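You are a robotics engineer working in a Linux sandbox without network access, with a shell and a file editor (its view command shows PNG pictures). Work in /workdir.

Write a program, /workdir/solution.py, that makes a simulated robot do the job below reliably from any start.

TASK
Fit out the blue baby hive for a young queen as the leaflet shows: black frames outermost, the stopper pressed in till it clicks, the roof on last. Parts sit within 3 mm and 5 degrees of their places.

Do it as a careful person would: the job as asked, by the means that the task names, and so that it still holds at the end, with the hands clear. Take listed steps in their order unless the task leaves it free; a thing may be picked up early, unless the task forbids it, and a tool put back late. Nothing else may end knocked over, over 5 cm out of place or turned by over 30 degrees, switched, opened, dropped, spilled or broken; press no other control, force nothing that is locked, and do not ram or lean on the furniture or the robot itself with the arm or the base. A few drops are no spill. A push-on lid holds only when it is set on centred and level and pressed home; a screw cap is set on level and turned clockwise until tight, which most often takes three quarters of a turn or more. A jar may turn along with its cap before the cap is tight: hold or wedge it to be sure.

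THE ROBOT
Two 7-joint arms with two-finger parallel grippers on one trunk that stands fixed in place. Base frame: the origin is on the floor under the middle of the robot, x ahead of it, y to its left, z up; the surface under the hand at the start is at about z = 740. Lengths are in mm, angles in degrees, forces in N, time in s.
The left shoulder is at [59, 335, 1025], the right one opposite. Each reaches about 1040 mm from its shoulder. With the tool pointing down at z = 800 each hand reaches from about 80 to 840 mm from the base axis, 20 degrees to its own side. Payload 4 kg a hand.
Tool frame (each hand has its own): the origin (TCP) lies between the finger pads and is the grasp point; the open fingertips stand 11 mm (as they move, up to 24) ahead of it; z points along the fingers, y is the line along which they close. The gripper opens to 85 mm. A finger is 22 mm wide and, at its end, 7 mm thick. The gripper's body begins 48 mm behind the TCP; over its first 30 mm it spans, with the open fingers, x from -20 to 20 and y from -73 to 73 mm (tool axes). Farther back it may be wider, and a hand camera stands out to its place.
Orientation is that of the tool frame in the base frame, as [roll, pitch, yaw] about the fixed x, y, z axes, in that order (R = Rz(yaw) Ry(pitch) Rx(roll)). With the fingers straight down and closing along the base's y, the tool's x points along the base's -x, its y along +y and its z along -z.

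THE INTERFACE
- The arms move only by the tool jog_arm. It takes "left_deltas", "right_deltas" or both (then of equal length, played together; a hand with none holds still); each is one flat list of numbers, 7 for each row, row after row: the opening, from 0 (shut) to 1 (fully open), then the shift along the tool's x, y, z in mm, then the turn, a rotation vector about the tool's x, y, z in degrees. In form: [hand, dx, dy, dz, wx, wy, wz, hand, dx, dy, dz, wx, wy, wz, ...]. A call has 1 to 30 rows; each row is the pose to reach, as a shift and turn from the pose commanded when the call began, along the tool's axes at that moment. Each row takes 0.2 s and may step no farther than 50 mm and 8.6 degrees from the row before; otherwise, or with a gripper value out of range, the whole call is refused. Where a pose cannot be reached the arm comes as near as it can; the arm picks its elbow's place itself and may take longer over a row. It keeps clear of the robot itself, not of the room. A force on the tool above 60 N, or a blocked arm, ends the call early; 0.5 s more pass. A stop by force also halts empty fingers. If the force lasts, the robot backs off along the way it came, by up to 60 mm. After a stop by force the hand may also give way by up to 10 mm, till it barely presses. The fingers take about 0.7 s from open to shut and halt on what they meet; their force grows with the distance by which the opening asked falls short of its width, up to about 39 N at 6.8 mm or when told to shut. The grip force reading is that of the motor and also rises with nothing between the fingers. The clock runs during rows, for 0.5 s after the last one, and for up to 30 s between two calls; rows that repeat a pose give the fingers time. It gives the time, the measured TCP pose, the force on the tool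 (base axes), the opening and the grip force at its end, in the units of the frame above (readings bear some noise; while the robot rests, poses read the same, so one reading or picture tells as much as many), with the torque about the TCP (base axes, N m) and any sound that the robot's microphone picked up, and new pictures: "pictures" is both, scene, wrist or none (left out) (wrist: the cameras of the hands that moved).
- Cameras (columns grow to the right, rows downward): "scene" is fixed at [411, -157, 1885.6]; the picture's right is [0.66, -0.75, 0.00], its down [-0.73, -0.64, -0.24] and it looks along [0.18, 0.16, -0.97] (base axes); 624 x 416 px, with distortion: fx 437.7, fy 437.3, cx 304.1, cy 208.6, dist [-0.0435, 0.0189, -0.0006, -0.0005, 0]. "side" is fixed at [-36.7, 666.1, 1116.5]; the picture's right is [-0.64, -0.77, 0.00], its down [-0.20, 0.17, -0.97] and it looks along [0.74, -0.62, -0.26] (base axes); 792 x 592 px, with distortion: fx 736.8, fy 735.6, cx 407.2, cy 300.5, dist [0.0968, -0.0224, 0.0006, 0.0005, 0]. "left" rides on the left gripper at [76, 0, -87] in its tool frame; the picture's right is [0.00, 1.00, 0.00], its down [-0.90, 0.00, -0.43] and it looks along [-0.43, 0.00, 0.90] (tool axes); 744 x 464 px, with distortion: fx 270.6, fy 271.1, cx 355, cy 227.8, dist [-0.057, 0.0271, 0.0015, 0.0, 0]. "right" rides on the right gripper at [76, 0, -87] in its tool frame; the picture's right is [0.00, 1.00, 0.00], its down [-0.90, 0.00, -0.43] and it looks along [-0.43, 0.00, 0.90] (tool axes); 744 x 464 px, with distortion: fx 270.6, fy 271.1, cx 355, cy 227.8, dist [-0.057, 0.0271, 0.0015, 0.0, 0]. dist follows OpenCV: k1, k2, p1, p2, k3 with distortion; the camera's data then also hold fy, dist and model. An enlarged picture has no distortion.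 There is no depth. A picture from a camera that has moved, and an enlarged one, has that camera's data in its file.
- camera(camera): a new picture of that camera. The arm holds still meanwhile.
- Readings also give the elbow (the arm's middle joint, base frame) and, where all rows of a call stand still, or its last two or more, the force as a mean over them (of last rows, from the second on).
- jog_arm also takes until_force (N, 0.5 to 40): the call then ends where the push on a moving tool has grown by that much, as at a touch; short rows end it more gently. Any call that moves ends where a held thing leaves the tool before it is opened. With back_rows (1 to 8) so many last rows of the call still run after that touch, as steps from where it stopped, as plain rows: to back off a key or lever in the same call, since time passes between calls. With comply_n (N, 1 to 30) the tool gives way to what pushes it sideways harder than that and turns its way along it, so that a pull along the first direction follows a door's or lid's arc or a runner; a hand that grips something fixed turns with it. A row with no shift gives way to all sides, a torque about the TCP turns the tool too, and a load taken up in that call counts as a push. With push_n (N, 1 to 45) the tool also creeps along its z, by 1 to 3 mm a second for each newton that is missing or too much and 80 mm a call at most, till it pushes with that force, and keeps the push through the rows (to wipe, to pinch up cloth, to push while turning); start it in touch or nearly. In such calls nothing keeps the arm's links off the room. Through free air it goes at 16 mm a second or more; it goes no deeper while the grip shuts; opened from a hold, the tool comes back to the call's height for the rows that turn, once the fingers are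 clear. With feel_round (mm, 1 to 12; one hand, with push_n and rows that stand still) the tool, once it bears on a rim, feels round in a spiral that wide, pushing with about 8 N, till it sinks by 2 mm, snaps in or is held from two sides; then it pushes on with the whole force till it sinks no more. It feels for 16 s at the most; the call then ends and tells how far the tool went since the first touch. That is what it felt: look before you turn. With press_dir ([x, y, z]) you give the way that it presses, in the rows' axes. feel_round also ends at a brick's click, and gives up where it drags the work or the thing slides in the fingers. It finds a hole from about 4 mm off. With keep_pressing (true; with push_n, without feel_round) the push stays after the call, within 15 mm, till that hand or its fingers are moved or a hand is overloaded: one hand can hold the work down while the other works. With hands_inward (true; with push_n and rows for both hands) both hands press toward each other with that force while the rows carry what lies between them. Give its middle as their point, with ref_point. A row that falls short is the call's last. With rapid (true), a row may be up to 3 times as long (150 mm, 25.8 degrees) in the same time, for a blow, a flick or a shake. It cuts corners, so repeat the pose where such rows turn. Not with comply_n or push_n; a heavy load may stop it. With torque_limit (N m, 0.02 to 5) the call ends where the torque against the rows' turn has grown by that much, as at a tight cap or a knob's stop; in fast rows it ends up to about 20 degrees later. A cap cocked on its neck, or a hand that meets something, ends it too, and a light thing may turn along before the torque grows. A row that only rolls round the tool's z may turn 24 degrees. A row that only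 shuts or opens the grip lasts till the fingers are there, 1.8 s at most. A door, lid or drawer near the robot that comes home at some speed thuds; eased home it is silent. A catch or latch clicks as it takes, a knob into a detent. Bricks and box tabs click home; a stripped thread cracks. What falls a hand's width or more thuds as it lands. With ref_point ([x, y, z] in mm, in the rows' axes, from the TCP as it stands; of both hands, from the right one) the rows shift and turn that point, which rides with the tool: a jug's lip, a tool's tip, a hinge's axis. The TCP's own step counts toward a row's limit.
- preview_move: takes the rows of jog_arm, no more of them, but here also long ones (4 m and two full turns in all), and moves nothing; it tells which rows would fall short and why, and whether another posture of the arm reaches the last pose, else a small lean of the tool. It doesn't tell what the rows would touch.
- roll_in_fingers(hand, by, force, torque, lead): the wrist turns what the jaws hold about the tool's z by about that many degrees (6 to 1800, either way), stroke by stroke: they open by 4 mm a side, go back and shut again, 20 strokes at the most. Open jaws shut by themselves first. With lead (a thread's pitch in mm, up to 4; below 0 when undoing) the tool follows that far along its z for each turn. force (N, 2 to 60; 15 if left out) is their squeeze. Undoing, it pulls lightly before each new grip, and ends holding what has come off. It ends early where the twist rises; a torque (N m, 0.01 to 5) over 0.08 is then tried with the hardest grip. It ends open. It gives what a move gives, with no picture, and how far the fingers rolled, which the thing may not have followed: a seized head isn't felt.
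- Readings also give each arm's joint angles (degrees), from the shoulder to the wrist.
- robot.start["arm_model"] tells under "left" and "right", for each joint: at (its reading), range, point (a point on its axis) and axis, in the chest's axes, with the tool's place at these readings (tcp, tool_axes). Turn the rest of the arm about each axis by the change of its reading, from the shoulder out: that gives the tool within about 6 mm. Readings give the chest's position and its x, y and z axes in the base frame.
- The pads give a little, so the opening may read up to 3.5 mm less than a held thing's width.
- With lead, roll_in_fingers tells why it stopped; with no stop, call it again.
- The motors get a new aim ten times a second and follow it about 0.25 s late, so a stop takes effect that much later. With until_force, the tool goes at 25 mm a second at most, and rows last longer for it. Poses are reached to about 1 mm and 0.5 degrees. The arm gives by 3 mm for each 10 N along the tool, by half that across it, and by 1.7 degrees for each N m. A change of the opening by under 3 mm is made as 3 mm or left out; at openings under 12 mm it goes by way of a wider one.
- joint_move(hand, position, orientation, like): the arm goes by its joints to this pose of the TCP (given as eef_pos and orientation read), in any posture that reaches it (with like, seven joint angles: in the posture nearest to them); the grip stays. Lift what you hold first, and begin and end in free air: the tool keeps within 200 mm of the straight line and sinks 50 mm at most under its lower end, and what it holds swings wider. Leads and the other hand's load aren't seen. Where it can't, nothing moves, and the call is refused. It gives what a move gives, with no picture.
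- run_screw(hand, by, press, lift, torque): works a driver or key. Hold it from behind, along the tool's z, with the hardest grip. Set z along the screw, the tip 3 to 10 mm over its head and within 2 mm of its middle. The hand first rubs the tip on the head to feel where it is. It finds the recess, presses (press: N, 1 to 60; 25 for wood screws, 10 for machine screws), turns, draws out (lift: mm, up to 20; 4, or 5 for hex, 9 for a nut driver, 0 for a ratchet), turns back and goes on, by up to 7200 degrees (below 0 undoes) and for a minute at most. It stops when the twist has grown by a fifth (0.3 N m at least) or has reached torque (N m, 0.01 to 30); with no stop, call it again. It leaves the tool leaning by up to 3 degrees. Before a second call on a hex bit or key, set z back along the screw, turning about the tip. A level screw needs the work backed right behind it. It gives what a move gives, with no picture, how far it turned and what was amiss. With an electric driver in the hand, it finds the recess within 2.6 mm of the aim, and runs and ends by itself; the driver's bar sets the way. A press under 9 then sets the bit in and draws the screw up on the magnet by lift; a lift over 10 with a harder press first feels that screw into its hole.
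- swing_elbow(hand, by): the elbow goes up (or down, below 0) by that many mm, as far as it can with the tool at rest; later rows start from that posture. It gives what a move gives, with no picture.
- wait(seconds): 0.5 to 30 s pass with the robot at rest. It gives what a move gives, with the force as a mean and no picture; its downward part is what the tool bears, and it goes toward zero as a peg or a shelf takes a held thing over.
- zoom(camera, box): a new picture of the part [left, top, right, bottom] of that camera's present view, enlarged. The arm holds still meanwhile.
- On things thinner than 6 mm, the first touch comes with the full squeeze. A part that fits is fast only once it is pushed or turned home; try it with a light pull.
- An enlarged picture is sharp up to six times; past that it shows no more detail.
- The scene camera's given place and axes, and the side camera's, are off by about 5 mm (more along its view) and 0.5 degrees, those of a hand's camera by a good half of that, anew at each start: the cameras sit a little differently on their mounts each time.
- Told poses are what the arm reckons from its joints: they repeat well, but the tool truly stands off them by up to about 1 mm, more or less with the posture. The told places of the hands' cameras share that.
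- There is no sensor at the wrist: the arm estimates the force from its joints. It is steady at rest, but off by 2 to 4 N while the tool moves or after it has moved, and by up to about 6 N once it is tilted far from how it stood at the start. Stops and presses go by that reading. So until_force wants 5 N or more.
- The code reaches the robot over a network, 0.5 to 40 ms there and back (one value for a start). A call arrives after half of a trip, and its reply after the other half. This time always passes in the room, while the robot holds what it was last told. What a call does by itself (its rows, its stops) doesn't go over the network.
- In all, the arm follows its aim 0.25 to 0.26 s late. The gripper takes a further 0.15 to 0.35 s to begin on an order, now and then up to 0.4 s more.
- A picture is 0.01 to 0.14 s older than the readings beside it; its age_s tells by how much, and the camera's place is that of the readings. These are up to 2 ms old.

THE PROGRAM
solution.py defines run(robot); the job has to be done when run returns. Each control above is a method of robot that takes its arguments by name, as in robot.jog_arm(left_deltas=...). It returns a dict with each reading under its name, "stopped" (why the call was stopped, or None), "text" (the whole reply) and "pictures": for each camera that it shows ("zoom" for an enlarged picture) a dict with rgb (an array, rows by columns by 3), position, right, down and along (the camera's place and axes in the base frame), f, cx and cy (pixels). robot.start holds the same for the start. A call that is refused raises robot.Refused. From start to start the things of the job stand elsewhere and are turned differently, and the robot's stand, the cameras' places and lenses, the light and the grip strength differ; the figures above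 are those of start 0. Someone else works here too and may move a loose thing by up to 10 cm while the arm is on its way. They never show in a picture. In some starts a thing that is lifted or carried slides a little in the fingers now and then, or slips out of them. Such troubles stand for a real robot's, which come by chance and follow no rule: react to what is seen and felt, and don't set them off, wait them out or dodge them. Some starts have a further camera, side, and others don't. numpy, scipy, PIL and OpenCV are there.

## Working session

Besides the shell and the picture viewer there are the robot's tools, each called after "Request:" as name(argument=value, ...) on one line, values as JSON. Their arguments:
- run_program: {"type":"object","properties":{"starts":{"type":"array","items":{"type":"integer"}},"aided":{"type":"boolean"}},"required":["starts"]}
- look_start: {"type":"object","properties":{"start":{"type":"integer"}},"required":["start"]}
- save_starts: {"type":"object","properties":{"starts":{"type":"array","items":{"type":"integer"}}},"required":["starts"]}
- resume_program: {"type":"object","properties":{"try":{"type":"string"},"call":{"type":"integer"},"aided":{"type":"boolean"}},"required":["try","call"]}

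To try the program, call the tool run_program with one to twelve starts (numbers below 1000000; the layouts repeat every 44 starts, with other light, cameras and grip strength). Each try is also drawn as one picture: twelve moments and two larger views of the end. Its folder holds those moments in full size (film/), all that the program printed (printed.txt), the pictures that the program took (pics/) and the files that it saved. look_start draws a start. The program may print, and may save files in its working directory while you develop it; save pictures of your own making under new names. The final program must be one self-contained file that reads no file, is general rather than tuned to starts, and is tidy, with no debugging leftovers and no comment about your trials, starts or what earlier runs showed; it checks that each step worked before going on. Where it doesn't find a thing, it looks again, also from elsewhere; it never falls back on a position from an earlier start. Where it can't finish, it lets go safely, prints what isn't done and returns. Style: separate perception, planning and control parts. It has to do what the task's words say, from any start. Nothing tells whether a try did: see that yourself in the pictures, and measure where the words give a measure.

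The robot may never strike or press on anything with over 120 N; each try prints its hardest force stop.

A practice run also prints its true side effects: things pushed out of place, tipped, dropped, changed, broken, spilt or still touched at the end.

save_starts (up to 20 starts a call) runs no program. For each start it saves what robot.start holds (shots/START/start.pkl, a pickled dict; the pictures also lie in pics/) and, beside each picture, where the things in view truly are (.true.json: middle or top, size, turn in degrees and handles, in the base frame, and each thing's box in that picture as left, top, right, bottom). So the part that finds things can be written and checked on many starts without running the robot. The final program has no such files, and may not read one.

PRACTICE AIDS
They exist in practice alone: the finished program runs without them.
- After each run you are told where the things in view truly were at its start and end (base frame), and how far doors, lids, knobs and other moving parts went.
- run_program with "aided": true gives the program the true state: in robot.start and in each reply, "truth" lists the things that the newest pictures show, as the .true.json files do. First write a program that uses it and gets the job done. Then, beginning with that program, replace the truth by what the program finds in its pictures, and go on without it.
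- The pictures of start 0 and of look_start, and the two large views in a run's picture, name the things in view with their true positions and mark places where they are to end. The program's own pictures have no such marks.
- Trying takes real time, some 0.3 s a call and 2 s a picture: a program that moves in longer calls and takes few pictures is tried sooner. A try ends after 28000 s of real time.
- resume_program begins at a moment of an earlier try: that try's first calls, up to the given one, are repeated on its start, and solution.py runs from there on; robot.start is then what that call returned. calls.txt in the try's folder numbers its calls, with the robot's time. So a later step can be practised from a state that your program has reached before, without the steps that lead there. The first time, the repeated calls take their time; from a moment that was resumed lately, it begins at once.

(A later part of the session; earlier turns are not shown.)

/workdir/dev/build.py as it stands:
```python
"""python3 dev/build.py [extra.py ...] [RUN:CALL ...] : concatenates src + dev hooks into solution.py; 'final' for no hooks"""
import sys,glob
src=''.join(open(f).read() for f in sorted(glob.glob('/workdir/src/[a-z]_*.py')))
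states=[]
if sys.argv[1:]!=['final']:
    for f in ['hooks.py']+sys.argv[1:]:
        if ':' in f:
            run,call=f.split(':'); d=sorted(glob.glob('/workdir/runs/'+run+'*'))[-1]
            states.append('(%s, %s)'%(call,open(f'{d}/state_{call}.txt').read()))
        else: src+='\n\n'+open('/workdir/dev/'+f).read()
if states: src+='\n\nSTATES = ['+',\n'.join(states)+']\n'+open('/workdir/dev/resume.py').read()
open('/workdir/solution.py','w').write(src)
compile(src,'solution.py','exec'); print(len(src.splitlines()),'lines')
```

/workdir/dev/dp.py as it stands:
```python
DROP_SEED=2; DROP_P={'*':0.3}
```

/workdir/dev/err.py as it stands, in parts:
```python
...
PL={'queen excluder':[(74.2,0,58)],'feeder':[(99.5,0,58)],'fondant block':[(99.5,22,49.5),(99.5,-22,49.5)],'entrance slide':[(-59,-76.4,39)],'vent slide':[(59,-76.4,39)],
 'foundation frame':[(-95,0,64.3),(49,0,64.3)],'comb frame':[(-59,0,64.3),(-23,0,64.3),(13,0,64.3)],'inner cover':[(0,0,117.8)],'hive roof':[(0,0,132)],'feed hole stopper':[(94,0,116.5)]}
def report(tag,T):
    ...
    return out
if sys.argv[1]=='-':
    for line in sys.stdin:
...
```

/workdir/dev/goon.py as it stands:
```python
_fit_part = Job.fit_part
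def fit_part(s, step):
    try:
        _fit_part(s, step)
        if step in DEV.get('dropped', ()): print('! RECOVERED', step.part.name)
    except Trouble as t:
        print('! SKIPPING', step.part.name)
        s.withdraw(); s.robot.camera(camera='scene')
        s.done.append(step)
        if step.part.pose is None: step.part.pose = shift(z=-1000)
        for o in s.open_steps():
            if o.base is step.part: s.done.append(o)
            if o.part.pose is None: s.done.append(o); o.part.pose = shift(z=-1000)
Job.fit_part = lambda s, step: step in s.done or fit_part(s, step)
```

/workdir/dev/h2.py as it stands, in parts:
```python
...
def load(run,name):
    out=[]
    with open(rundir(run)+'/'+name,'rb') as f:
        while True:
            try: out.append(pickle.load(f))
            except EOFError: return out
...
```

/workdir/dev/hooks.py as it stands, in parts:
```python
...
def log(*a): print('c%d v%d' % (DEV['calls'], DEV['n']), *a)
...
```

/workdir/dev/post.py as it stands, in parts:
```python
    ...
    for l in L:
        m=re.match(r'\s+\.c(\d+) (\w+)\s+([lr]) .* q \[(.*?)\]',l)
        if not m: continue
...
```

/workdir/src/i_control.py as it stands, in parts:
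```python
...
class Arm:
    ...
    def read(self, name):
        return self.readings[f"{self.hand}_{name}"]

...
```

```bash
cd /workdir; grep -n 'hive plan' runs/045_*/log.txt | cut -c1-200; awk '/====== fondant/{n++} n>=1&&n<=2' runs/045_start258/log.txt | grep -v 'track\|  res\|hunt\|wait' | cut -c1-200 | sed -n 1,95p
```

```text
runs/045_start182/log.txt:59:c46 v14 hive plan [778.6 -4.7 740.1 | 0.0 -0.0 -90.3] -> [738.6 -4.7 740.1 | 0.0 -0.0 -87.3]
runs/045_start182/log.txt:75:c61 v17 hive plan [739.2 -4.0 740.1 | -0.1 -0.1 -87.1] -> [738.6 -4.7 740.1 | 0.0 -0.0 -87.3]
runs/045_start192/log.txt:59:c46 v14 hive plan [774.2 -22.4 740.1 | -0.0 0.0 -88.9] -> [734.2 -22.4 740.1 | -0.0 0.0 -88.9]
runs/045_start192/log.txt:75:c61 v17 hive plan [735.3 -22.4 740.3 | -0.2 0.0 -88.2] -> [734.2 -22.4 740.1 | -0.0 0.0 -88.9]
runs/045_start209/log.txt:59:c46 v14 hive plan [779.4 -24.0 740.1 | 0.0 -0.0 -69.8] -> [739.4 -24.0 740.1 | 0.0 -0.0 -84.8]
runs/045_start209/log.txt:76:c62 v17 hive plan [740.7 -23.2 739.6 | -0.1 0.1 -85.2] -> [739.4 -24.0 740.1 | 0.0 -0.0 -84.8]
runs/045_start214/log.txt:59:c46 v14 hive plan [808.7 -35.8 740.1 | -0.0 0.0 -91.0] -> [768.7 -35.8 740.1 | -0.0 0.0 -85.0]
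runs/045_start214/log.txt:75:c61 v17 hive plan [769.1 -34.9 740.4 | -0.1 -0.0 -84.4] -> [768.7 -35.8 740.1 | -0.0 0.0 -85.0]
runs/045_start214/log.txt:98:c81 v21 hive plan [722.1 -48.3 739.4 | 0.1 -0.1 -86.4] -> [690.1 -56.3 739.4 | 0.1 -0.1 -86.4]
runs/045_start214/log.txt:115:c97 v24 hive plan [691.1 -55.3 739.5 | -0.1 0.2 -87.2] -> [691.1 -55.3 739.5 | -0.1 0.2 -87.2]
runs/045_start258/log.txt:59:c46 v14 hive plan [809.6 -36.2 740.2 | -0.0 -0.0 -91.2] -> [769.6 -36.2 740.2 | -0.0 -0.0 -85.2]
runs/045_start258/log.txt:74:c60 v17 hive plan [770.0 -35.6 740.4 | -0.2 -0.1 -84.9] -> [769.6 -36.2 740.2 | -0.0 -0.0 -85.2]
runs/045_start258/log.txt:694:c465 v150 hive plan [771.2 -36.7 740.1 | 0.0 -0.1 -84.8] -> [769.6 -36.2 740.2 | 0.0 -0.0 -112.2]
runs/045_start258/log.txt:718:c488 v153 hive plan [769.1 -37.1 740.2 | -0.2 0.0 -111.1] -> [769.6 -36.2 740.2 | 0.0 -0.0 -112.2]
c157 v53 ====== fondant block
c157 v53 plan fondant block L own w21.0 ax0 cost 2.0 skew0 open35 [563.8 175.5 832.1 | 179.3 -50.0 0.3] (array([ 0., -0., -0.]), array([ 0., -0., -0.])) cpu 0.2
   .c158 jog_a l t284 [730.0, -30.9, 962.0] w 85.3 0.0 F [-0.6, 0.1, -0.1] q [-8, 104, -136, 56, 77, 69, 51]   
   .c159 joint l t293 [563.8, 95.2, 956.6] w 85.3 0.0 F [0.1, 0.9, -0.4] q [-3, 42, -66, 119, 106, 68, -121]   
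   .c160 jog_a l t295 [563.4, 95.5, 896.7] w 85.3 0.0 F [-0.4, 2.4, 0.7] q [1, 50, -60, 122, 115, 72, -130]   
c161 v54 confirm fondant block True [575.7 175.4 749.0 | -0.4 -0.3 -90.1] 0.97/0.97/114
   .c162 jog_a l t297 [564.8, 175.8, 896.6] w 85.3 0.1 F [-1.1, 1.5, 0.0] q [-12, 47, -61, 130, 121, 66, -130]   
   .c163 jog_a l t298 [564.9, 175.5, 896.5] w 85.3 0.1 F [-1.1, 1.6, 0.1] q [-12, 47, -61, 130, 121, 66, -130]   
c164 v55 confirm fondant block True [575.6 175.4 749.4 | -0.2 0.1 -90.2] 0.81/0.99/220
   .c165 jog_a l t299 [564.9, 175.5, 896.5] w 34.8 0.1 F [-1.1, 1.5, 0.1] q [-12, 47, -61, 130, 121, 66, -130]   
   .c166 jog_a l t302 [564.8, 174.8, 833.2] w 34.8 0.1 F [-1.9, 2.2, 0.1] q [-7, 58, -54, 132, 132, 74, -138] {'until_force': 6.0}  
   .c167 jog_a l t304 [564.8, 174.9, 833.3] w 20.3 2.6 F [-1.9, 2.3, 0.5] q [-7, 57, -54, 132, 131, 74, -138]   
   .c170 jog_a l t308 [564.5, 175.7, 857.9] w 20.3 2.5 F [-2.3, 3.1, -1.4] q [-9, 53, -57, 131, 128, 71, -135]   
   .c171 jog_a l t314 [793.2, -133.2, 963.5] w 20.3 3.0 F [-0.3, 2.4, -0.8] q [34, 71, -53, 32, 96, 69, -73]   
   .c172 jog_a l t315 [793.3, -133.0, 964.0] w 20.3 2.9 F [0.2, 2.2, -0.5] q [34, 71, -53, 32, 96, 69, -73]   
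c174 v57   sense fondant block [ -0.48   3.38 127.15   0.56  -0.43  -0.41] bias [-1.14  1.4   1.   -0.03 -0.09 -0.44] hold [0.9 -10.1 83.4 | -179.3 -49.8 89.9]
   .c175 jog_a l t317 [793.9, -132.9, 963.4] w 20.3 2.5 F [-1.6, 1.6, -1.7] q [34, 72, -53, 29, 96, 69, -72] {'until_force': 6.0}  
   .c176 jog_a l t320 [792.6, -133.9, 910.0] w 20.3 3.1 F [-2.7, 2.0, -0.7] q [33, 75, -52, 34, 99, 67, -78] {'until_force': 6.0}  
c178 v59   sense fondant block [-1.7   3.39 71.56  1.22  1.05 -0.18] bias [-1.1   1.51  1.14 -0.06 -0.08 -0.48] hold [0.5 -9.9 85.0 | 179.0 -48.6 91.5]
   .c179 jog_a l t322 [792.6, -134.2, 911.5] w 20.3 2.7 F [-2.3, 1.5, -1.8] q [33, 74, -54, 34, 98, 67, -77] {'until_force': 6.0}  
c181 v61   sense fondant block [ 0.27  1.42 73.03 -0.16 -0.27  0.03] bias [-1.04  1.36  0.9  -0.04 -0.05 -0.45] hold [0.7 -10.0 85.0 | 179.0 -48.6 91.2]
   .c182 jog_a l t324 [792.5, -134.2, 911.3] w 20.3 2.8 F [-2.3, 1.4, -1.8] q [33, 74, -53, 34, 98, 67, -77] {'until_force': 6.0}  
c182 v61 lower fondant block 42.0
   .c183 jog_a l t327 [791.1, -134.3, 880.6] w 20.3 2.5 F [-0.8, 2.5, 0.8] q [32, 76, -52, 36, 99, 65, -81] {'until_force': 6.0}  
c185 v63   sense fondant block [ 1.36  2.   40.58  1.23 -0.22  0.61] bias [-1.26  1.43  1.34 -0.05 -0.   -0.43] hold [-0.5 -10.1 86.5 | 179.0 -47.2 90.7]
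   .c186 jog_a l t329 [791.1, -134.3, 880.5] w 26.5 0.1 F [-0.8, 2.6, 1.5] q [32, 76, -52, 36, 99, 65, -81]   
   .c187 jog_a l t331 [790.7, -134.1, 920.5] w 26.5 0.1 F [0.3, 1.3, -0.6] q [32, 74, -54, 34, 98, 68, -77]   
   .c188 jog_a l t333 [790.7, -134.1, 920.5] w 85.3 0.1 F [0.3, 1.3, -0.6] q [32, 74, -54, 34, 98, 68, -77]   
   .c189 jog_a l t334 [711.7, -99.6, 917.1] w 85.3 0.0 F [-1.4, 2.4, -1.1] q [25, 66, -58, 56, 93, 73, -84]   
   .c190 jog_a l t335 [711.8, -99.8, 916.8] w 85.3 0.0 F [-1.5, 2.4, -1.1] q [25, 66, -58, 55, 93, 73, -84]   
   .c192 jog_a l t337 [717.7, -179.8, 916.1] w 85.3 0.1 F [-0.5, 1.5, -0.5] q [39, 73, -56, 29, 90, 75, -72]   
   .c193 jog_a l t338 [717.9, -179.6, 916.4] w 85.3 0.1 F [-0.2, 1.6, -0.8] q [39, 73, -56, 29, 90, 75, -72]   
c195 v66 inspect fondant block True [ 0.16 -0.51  0.08  0.12  0.01 -0.1 ]
c195 feeder [ 0.5 -0.6] [ 0.8 -1.1] False
c195 v66 ====== fondant block
c195 v66 plan fondant block L own w21.0 ax0 cost 0.0 skew0 open35 [638.5 175.2 833.6 | 179.4 -39.8 0.9] (array([ 0.,  0., -0.]), array([ 0.,  0., -0.])) cpu 0.1
   .c196 jog_a l t345 [638.7, 94.8, 897.1] w 85.3 0.2 F [0.9, 2.2, -0.4] q [-5, 52, -62, 102, 100, 61, -103]   
   .c197 jog_a l t346 [638.9, 94.6, 897.1] w 85.3 0.1 F [0.9, 2.2, -0.4] q [-5, 52, -62, 102, 100, 61, -103]   
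c198 v67 confirm fondant block True [645.2 175.5 749.6 | 0.0 0.6 -90.2] 0.95/0.94/174
   .c199 jog_a l t347 [638.0, 174.8, 896.6] w 85.3 0.1 F [-1.1, 1.0, 0.4] q [-17, 50, -64, 110, 103, 55, -100]   
   .c200 jog_a l t348 [638.1, 174.5, 896.4] w 85.3 0.0 F [-1.1, 1.1, 0.4] q [-16, 50, -63, 110, 103, 55, -100]   
c201 v68 confirm fondant block True [645.1 175.7 748.9 | -0.2 0.2 -90.2] 0.92/1.00/220
   .c202 jog_a l t350 [638.1, 174.5, 896.4] w 34.8 0.1 F [-1.1, 1.1, 0.4] q [-16, 50, -63, 110, 103, 55, -100]   
   .c203 jog_a l t354 [638.7, 175.0, 834.1] w 34.8 0.1 F [-1.8, 2.8, 0.7] q [-14, 57, -59, 112, 114, 56, -109] {'until_force': 6.0}  
   .c204 jog_a l t355 [638.6, 175.0, 834.1] w 20.3 2.3 F [-1.9, 2.8, 0.8] q [-14, 57, -59, 112, 114, 56, -109]   
   .c207 jog_a l t359 [638.5, 175.6, 859.1] w 20.3 2.5 F [-1.1, 1.8, -1.6] q [-15, 54, -60, 111, 110, 55, -106]   
   .c208 jog_a l t365 [747.2, -136.9, 965.5] w 20.3 2.5 F [-0.2, 2.4, 0.1] q [34, 69, -56, 29, 88, 76, -67]   
   .c209 jog_a l t366 [747.1, -136.9, 965.8] w 20.3 2.3 F [-0.2, 2.2, 0.0] q [34, 69, -56, 29, 88, 76, -67]   
c211 v70   sense fondant block [ -2.27  -2.13 127.52   0.71   0.51  -0.44] bias [-0.94  1.17  0.93 -0.06  0.01 -0.41] hold [0.8 -6.3 85.2 | 179.7 -39.4 90.6]
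   .c212 jog_a l t367 [747.5, -137.5, 964.9] w 20.3 3.0 F [-1.1, 0.9, 0.1] q [35, 70, -56, 27, 87, 76, -66] {'until_force': 6.0}  
   .c213 jog_a l t371 [749.7, -138.9, 911.2] w 20.3 2.7 F [0.0, 1.6, 0.1] q [33, 73, -56, 33, 90, 73, -72] {'until_force': 6.0}  
c215 v72   sense fondant block [ 1.35 -1.4  72.73 -0.39 -0.59  0.2 ] bias [-0.84  1.51  0.89 -0.1  -0.03 -0.45] hold [0.9 -6.8 85.3 | -179.4 -39.9 89.9]
   .c216 jog_a l t372 [749.8, -139.0, 911.2] w 20.3 2.2 F [-0.4, 1.7, -0.4] q [34, 73, -56, 32, 90, 73, -71] {'until_force': 6.0}  
c216 v72 lower fondant block 44.0
   .c217 jog_a l t375 [750.5, -138.6, 881.9] w 20.3 3.4 F [-1.1, 1.9, -1.1] q [33, 74, -55, 34, 90, 71, -74] {'until_force': 6.0}  
c219 v74   sense fondant block [ 0.83 -3.21 43.79 -2.57 -0.12  0.3 ] bias [-1.04  1.49  1.01 -0.1  -0.03 -0.49] hold [0.5 -7.3 84.6 | -179.3 -42.2 89.7]
   .c220 jog_a l t377 [750.5, -138.7, 882.4] w 26.5 0.0 F [-1.1, 1.9, -0.4] q [33, 74, -55, 34, 90, 71, -74]   
   .c221 jog_a l t379 [750.5, -138.3, 922.4] w 26.5 0.1 F [-0.9, 0.3, -1.3] q [34, 72, -55, 31, 88, 73, -70]   
   .c222 jog_a l t380 [750.6, -138.1, 922.7] w 85.3 0.1 F [-0.8, 0.3, -1.4] q [34, 72, -55, 31, 88, 73, -70]   
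   .c223 jog_a l t382 [673.0, -103.1, 920.6] w 85.3 0.1 F [0.1, 1.8, -0.1] q [25, 64, -58, 57, 86, 75, -84]   
   .c224 jog_a l t383 [673.2, -102.8, 920.2] w 85.3 0.0 F [0.1, 1.9, -0.1] q [25, 64, -58, 57, 86, 75, -84]   
   .c226 jog_a l t385 [681.4, -182.2, 920.0] w 85.3 0.1 F [-0.2, 4.5, -0.8] q [39, 71, -57, 31, 86, 79, -73]   
   .c227 jog_a l t386 [681.6, -182.1, 920.1] w 85.3 0.1 F [-0.1, 4.4, -1.1] q [39, 71, -57, 31, 86, 79, -73]   
c229 v77 inspect fondant block True [-0.13 -0.04  0.09 -0.51 -0.1  -4.38]
! inspect True fondant block [-0.13 -0.04  0.09 -0.51 -0.1  -4.38]
c229 feeder [ 0.6 -0.5] [ 0.8 -1. ] [ 0.5 -0.5] False
c229 v77 ====== black frame
c229 v77 plan black frame L own w18.0 ax0 cost 0.0 skew0 open32 [757.0 334.8 857.8 | -180.0 -39.7 -0.1] (array([ 0., -0., -0.]), array([ 0., -0., -0.])) cpu 0.1
   .c230 jog_a l t393 [756.8, 255.1, 897.4] w 85.3 0.0 F [-0.3, 1.2, 0.7] q [-24, 57, -62, 91, 96, 46, -75]   
   .c231 jog_a l t394 [756.8, 254.9, 897.6] w 85.3 0.1 F [-0.3, 1.2, 0.7] q [-24, 57, -62, 91, 96, 46, -75]   
c232 v78 confirm black frame True [763.6 335.5 757.9 | -0.1 0.2 -90.3] 0.65/1.00/699
   .c233 jog_a l t396 [756.8, 334.9, 897.1] w 85.3 0.0 F [-0.3, 2.1, -0.6] q [-34, 57, -63, 92, 95, 42, -66]   
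   .c234 jog_a l t397 [756.8, 334.9, 897.2] w 85.3 0.0 F [-0.3, 2.2, -0.5] q [-34, 57, -63, 92, 95, 42, -66]   
c235 v79 confirm black frame True [763.6 335.5 757.7 | 0.0 0.2 -90.2] 0.83/1.00/246
   .c236 jog_a l t399 [756.8, 334.9, 897.3] w 32.0 0.0 F [-0.3, 2.2, -0.5] q [-34, 57, -63, 92, 95, 42, -66]   
   .c237 jog_a l t401 [756.9, 334.8, 857.4] w 32.0 0.0 F [-1.8, 3.0, 0.4] q [-33, 60, -59, 93, 102, 40, -73] {'until_force': 6.0}  
   .c238 jog_a l t403 [756.9, 334.8, 857.4] w 17.9 40.9 F [-1.8, 3.0, 0.4] q [-33, 60, -59, 93, 102, 40, -73]   
   .c239 jog_a l t405 [756.8, 335.7, 882.3] w 17.9 40.8 F [-1.6, 2.3, -1.3] q [-34, 58, -61, 92, 97, 41, -69]   
   .c240 jog_a l t410 [756.2, 58.4, 979.9] w 17.9 41.3 F [-2.1, 2.4, -1.5] q [5, 56, -60, 68, 85, 66, -76]   
   .c241 jog_a l t411 [756.2, 58.5, 980.2] w 17.9 40.8 F [-2.1, 2.4, -1.5] q [5, 56, -60, 68, 85, 66, -76]   
c243 v81   sense black frame [ -0.49   0.92 118.89   0.01   0.09   0.29] bias [-0.79  1.28  1.3  -0.02  0.02 -0.46] hold [0.5 -6.7 99.1 | 179.8 -39.8 89.9]
   .c244 jog_a l t412 [755.6, 57.9, 979.4] w 17.9 40.6 F [-2.1, 1.5, -1.0] q [5, 56, -60, 68, 85, 66, -76] {'until_force': 6.0}  
   .c245 jog_a l t418 [755.3, 57.7, 885.4] w 17.9 40.6 F [-1.6, 1.4, -0.6] q [5, 61, -55, 74, 93, 59, -87] {'until_force': 6.0}  
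c247 v83   sense black frame [ 0.89 -0.31 24.03 -0.07 -0.35 -0.36] bias [-0.73  1.03  1.42 -0.1  -0.03 -0.47] hold [0.6 -6.6 99.1 | -179.5 -39.9 89.6]
   .c248 jog_a l t419 [755.6, 57.6, 885.4] w 17.9 40.3 F [-1.0, 2.0, -0.6] q [6, 61, -54, 74, 93, 60, -87] {'until_force': 6.0}  
c248 v83 lower black frame 14.0
   .c249 jog_a l t421 [755.4, 58.0, 875.3] w 17.9 40.3 F [-0.7, 2.6, 0.1] q [6, 62, -54, 75, 94, 59, -88] {'until_force': 6.0}  
   .c250 jog_a l t422 [755.5, 58.1, 875.5] w 22.9 0.0 F [-0.7, 2.6, 0.7] q [6, 62, -54, 75, 94, 59, -88]   
   .c251 jog_a l t424 [755.8, 58.3, 915.5] w 22.9 0.1 F [-1.0, 1.7, 0.4] q [5, 59, -56, 73, 90, 62, -84]   
   .c252 jog_a l t426 [755.7, 57.8, 915.4] w 85.3 0.1 F [-1.4, 1.7, 0.1] q [5, 59, -56, 73, 90, 62, -84]   
   .c253 jog_a l t428 [684.1, 92.7, 926.5] w 85.3 0.0 F [0.0, 0.9, -0.2] q [-2, 54, -63, 81, 79, 66, -79]   
   .c254 jog_a l t429 [684.3, 92.3, 926.6] w 85.3 0.0 F [0.0, 0.9, 0.0] q [-2, 54, -63, 80, 79, 66, -79]   
   .c256 jog_a l t430 [691.6, 12.3, 926.6] w 85.3 0.0 F [-0.2, 2.2, 0.9] q [9, 58, -61, 68, 79, 70, -78]   
   .c257 jog_a l t431 [691.6, 12.7, 927.1] w 85.3 0.1 F [0.0, 2.2, 1.0] q [9, 58, -61, 69, 79, 70, -78]   
c259 v86 inspect black frame True [ 0.15  0.36 -0.26  0.19  0.09 -0.3 ]
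```

```bash
cd /workdir; grep -n 'feeder \[\|inspect' runs/045_start182/log.txt | grep -v sense | cut -c1-160; python3 - <<'E'
import pickle,numpy as np
f=open('/workdir/runs/045_start182/views.pkl','rb'); prev=None
while True:
    try: r=pickle.load(f)
    except EOFError: break
    T=[(t['name'][:6],t['centre'][:2],t['yaw']) for t in r['truth'] or [] if t['name'] in('baby hive','feeder','fondant block','queen excluder') and t['centre'][1]<50 and t['centre'][2]<800]
    if T!=prev and len(T)>=4: print(r['call'],T); prev=T
E
```

```text
54:c46 v14 search feeder [601.4 407.1 747.4 | 0.1 0.4 92.5] 0.94/0.86/1525
126:c98 v28 inspect queen excluder True [-0.21  0.07  0.31 -0.07 -0.03  0.02]
177:c134 v39 inspect feeder True [-0.48  0.19  0.18 -0.01  0.12 -0.24]
231:c169 v50 inspect fondant block True [-1.74 -0.5  -1.21 -0.73  1.14  0.92]
232:! feeder [-1.1 -0.2] [-3.1 -0.7] slide
250:c187 v53 inspect fondant block True [-0.63 -0.21 -0.57 -0.32 -0.59  0.81]
251:! feeder [ 0.8 -0.5] [ 0.2 -0.7] False
304:c221 v64 inspect fondant block True [ 0.2   0.41 -0.36 -0.56  0.52 -0.24]
305:c221 feeder [1.1 0.9] [0.3 0.6] [1.3 1.3] False
349:c251 v73 inspect black frame True [ 0.01 -0.28  0.11  0.53  0.3  -0.38]
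393:c281 v82 inspect comb frame True [ 0.04 -0.62  0.21  0.25  0.12 -0.26]
437:c311 v91 inspect comb frame True [ 0.43  0.39 -0.05 -0.05  0.07  0.2 ]
481:c341 v100 inspect comb frame True [ 0.33  0.18 -0.08 -0.19  0.36  0.07]
531:c374 v111 inspect black frame True [ 0.12 -0.43 -0.08  0.41  0.28  0.28]
583:c408 v122 inspect entrance slide True [-0.31 -0.55 -2.    1.89 -0.31 -0.32]
647:c448 v137 inspect vent slide True [ 0.99 -0.82 -0.84  1.99  0.01 -0.  ]
695:c484 v148 inspect inner cover True [-0.07  0.07  0.36 -0.05  0.06  0.18]
741:c514 v157 inspect stopper True [ 0.06  0.2   0.88 -0.27  0.26  0.  ]
756:c528 v160 inspect stopper True [-0.18  0.03 -0.01  0.08 -0.11  0.  ]
797:c558 v169 inspect roof True [ 1.16  0.56  0.11 -0.16 -0.16 -0.12]
165 [('baby h', [728.0, -5.0], -87.0), ('queen ', [744.0, -78.0], -87.0), ('feeder', [744.0, -102.0], -87.0), ('fondan', [766.0, -100.0], -86.0)]
183 [('baby h', [728.0, -5.0], -87.0), ('queen ', [744.0, -78.0], -87.0), ('feeder', [744.0, -104.0], -87.0), ('fondan', [766.0, -102.0], -86.0)]
217 [('baby h', [728.0, -5.0], -87.0), ('queen ', [744.0, -78.0], -87.0), ('feeder', [745.0, -104.0], -87.0), ('fondan', [725.0, -107.0], -87.0), ('fondan', [767.0, -103.0], -87.0)]
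395 [('baby h', [728.0, -5.0], -87.0), ('queen ', [744.0, -78.0], -87.0), ('feeder', [746.0, -104.0], -87.0), ('fondan', [725.0, -107.0], -87.0), ('fondan', [767.0, -103.0], -87.0)]
404 [('baby h', [729.0, -5.0], -87.0), ('queen ', [744.0, -79.0], -87.0), ('feeder', [746.0, -105.0], -87.0), ('fondan', [725.0, -107.0], -87.0), ('fondan', [767.0, -103.0], -87.0)]
444 [('baby h', [729.0, -5.0], -87.0), ('queen ', [745.0, -79.0], -87.0), ('feeder', [747.0, -105.0], -87.0), ('fondan', [726.0, -107.0], -87.0), ('fondan', [768.0, -103.0], -87.0)]
```

View /workdir/runs/045_start258/film.png

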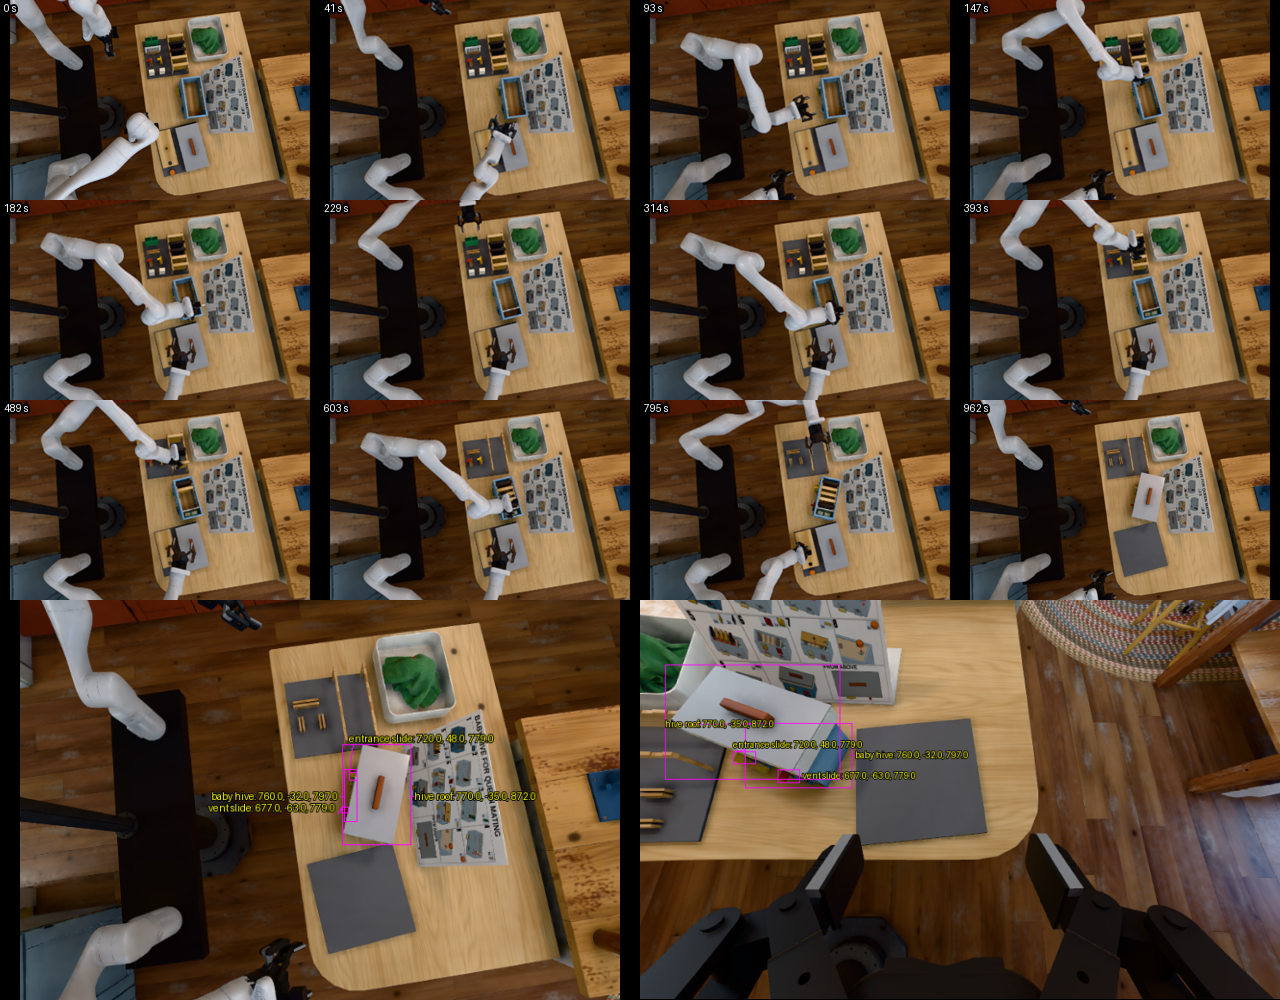

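```bash
cd /workdir; cat > dev/fmiss.py <<'E'
import glob,re,pickle,numpy as np,sys,io,contextlib
src=open('/workdir/dev/err.py').read().split("if sys.argv[1]=='-':")[0]; exec(src)
rows=[]
for d in sorted(glob.glob('/workdir/runs/03[79]*')+glob.glob('/workdir/runs/04[35]*')):
    L=[l for l in open(d+'/log.txt') if re.match(r'(!|c\d+) feeder \[',l)]
    if not L: continue
    m=[np.array(x.split(),float) for x in re.findall(r'\[(.*?)\]',L[-1])]
    if len(m)<3: continue
    last={}
    with open(d+'/views.pkl','rb') as f:
        while True:
            try: r=pickle.load(f)
            except EOFError: break
            for n in {t['name'] for t in r['truth'] or []}:
                Q=[t for t in r['truth'] if t['name']==n]
                if len(Q)>=len(PL.get(n,[0])): last[n]=Q
    with contextlib.redirect_stdout(io.StringIO()): out=report('',[(t['name'],t['centre'],t['yaw'],t['tilt']) for Q in last.values() for t in Q])
    tr=[o[1][:2] for o in out if o[0]=='fondant block']; fe=[o[1][:2] for o in out if o[0]=='feeder']
    print(d[-12:],'slides',sum('slide' in l for l in L),'meas %.1f'%max(np.linalg.norm(x) for x in m),*m,'| true %.1f'%max(np.linalg.norm(x) for x in tr+fe),*[x.round(1) for x in fe+tr])
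E
python3 dev/fmiss.py
```

```text
037_start132 slides 1 meas 1.2 [-0.5  0.1] [-0.2  1.2] [-0.2 -0.4] | true 1.5 [-1.5 -0.3] [-0.5 -0.3] [-0.4  0.7]
037_start134 slides 0 meas 1.6 [-1.3 -0.5] [-0.7 -1.4] [-1.5 -0. ] | true 2.1 [-2.  -0.1] [-1.5  0.7] [-1.3 -1.7]
037_start135 slides 2 meas 2.0 [1.8 0.8] [1.5 0. ] [0.5 1.5] | true 2.3 [1.9 0.4] [0.7 2.2] [ 1.9 -0.5]
037_start137 slides 2 meas 0.9 [ 0.9 -0.3] [-0.4  0.5] [ 0.3 -0.7] | true 0.6 [-0.1 -0.3] [ 0.  -0.6] [-0.2  0.1]
037_start138 slides 0 meas 1.0 [0.1 0.3] [-0.5  0.8] [-1.  -0.1] | true 1.7 [-0.8 -0.1] [-1.1 -0.1] [-1.5  0.9]
037_start140 slides 1 meas 1.7 [0.6 1.1] [-1.   1.1] [-0.1  1.7] | true 1.4 [0.8 0.2] [1. 1.] [-0.4  0.5]
037_start141 slides 1 meas 2.1 [-0.1  0.6] [-0.3  0.6] [-0.6  2. ] | true 1.7 [-1.   0.6] [-0.7  1.5] [-0.4 -0.4]
037_start143 slides 0 meas 1.5 [ 0.3 -0.2] [-1.  -0.1] [-0.9  1.2] | true 1.4 [ 0.1 -0. ] [-1.  1.] [ 0.3 -0.9]
037_start145 slides 2 meas 0.9 [-0.1 -0.3] [-0.8 -0.4] [-0.1  0.9] | true 1.9 [ 0.1 -0.1] [-0.1  0.9] [-1.1 -1.5]
037_start146 slides 1 meas 2.0 [0.6 0.8] [-0.5  1.2] [0.5 1.9] | true 1.7 [ 0.1 -0.1] [0.2 1.7] [0.2 0.1]
037_start149 slides 0 meas 1.7 [-0.4  1. ] [-0.   1.3] [-0.8  1.5] | true 1.9 [-1.5 -0.2] [-0.5  1.8] [-0.4  0.8]
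037_start151 slides 1 meas 1.4 [-0.4  0.4] [-0.8  1.1] [-0.   1.1] | true 1.3 [-0.4 -0.4] [-0.5  1.2] [0.2 1. ]
039_start156 slides 0 meas 1.8 [0.7 0.8] [0.4 0.4] [-0.2  1.8] | true 2.0 [0.9 0.1] [0.7 1.9] [ 1.  -0.7]
039_start157 slides 0 meas 1.2 [0.1 1.2] [-0.1  0.8] [-1.1  0.4] | true 1.9 [-1.   0.3] [-1.7 -0.7] [-0.2  0.4]
039_start160 slides 0 meas 0.9 [ 0.8 -0.2] [ 0.6 -0.1] [0.5 0.7] | true 1.1 [-0.1  0.1] [0.2 1. ] [-0.5  0.1]
039_start161 slides 2 meas 1.2 [-0.6 -0.2] [ 0.3 -0.7] [-1.1  0.5] | true 1.5 [-0.8 -0.1] [-1.4  0.5] [ 0.8 -1. ]
039_start163 slides 2 meas 1.7 [-0.1 -0.4] [0.5 1.6] [-0.7  0.5] | true 1.9 [-0.9 -1.1] [-1.7  0.8] [-1.3 -0.1]
043_start135 slides 1 meas 0.9 [0.7 0.5] [-0.4  0.8] [0.3 0.4] | true 1.8 [-0.2  0.6] [0.9 1.6] [-0.3  0.7]
043_start146 slides 0 meas 0.8 [ 0.6 -0.2] [ 0.6 -0.5] [0.1 0.6] | true 0.9 [-0.5 -0.1] [0.  0.9] [ 0.1 -0. ]
043_start154 slides 1 meas 1.0 [0.8 0. ] [ 0.9 -0.5] [ 0.7 -0.2] | true 1.4 [-0.8 -0.5] [-1.  -0.9] [-0.5  0. ]
043_start161 slides 1 meas 1.5 [ 1.5 -0.3] [1.2 0. ] [1.  0.1] | true 1.7 [ 1.3 -0.2] [0.4 0.2] [1.6 0.6]
043_start203 slides 0 meas 1.2 [0.5 0.2] [-0.3  0.7] [0.2 1.2] | true 1.0 [-0.1  0.1] [0. 1.] [-0.3  0.2]
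043_start206 slides 0 meas 2.1 [0.4 0.8] [-1.   0.7] [0.8 1.9] | true 2.0 [ 0.2 -0.2] [0.8 1.8] [-0.4  0.8]
043_start209 slides 0 meas 1.5 [-0.4  0.9] [-0.4  0.7] [-0.6  1.4] | true 1.7 [-1.1  0.5] [-1.   1.4] [-0.2  0.5]
043_start214 slides 1 meas 1.8 [ 1.8 -0.2] [0.2 1. ] [ 0.7 -0. ] | true 1.3 [ 1.3 -0.2] [-0.   0.8] [-0.2  0.1]
045_start182 slides 1 meas 1.8 [1.1 0.9] [0.3 0.6] [1.3 1.3] | true 2.8 [1.4 0.9] [2.1 1.8] [ 0.7 -0.1]
045_start192 slides 0 meas 2.0 [-0.6  0.2] [-1.1  1.3] [-1.4  1.4] | true 2.0 [-0.9 -0.3] [-1.9  0.7] [0.1 0.7]
045_start209 slides 1 meas 0.8 [ 0.8 -0.2] [ 0.6 -0.2] [ 0.7 -0.4] | true 1.1 [-0.1  0. ] [-1.1  0. ] [-0.1  0.1]
045_start214 slides 0 meas 1.6 [0.1 0.7] [-1.2  0. ] [-0.1  1.6] | true 1.6 [0.3 0.6] [0.1 1.6] [ 0.4 -0.4]
045_start258 slides 0 meas 1.3 [ 0.6 -0.5] [ 0.8 -1. ] [ 0.5 -0.5] | true 1.9 [-0.6 -0.5] [-0.8 -0.1] [-0.  -1.9]
```

```bash
cd /workdir; echo "DROP_SEED=5; DROP_P={'*':0.2}" > dev/dp.py; python3 dev/build.py trace.py goon.py dp.py drop.py
```

```text
2918 lines
```

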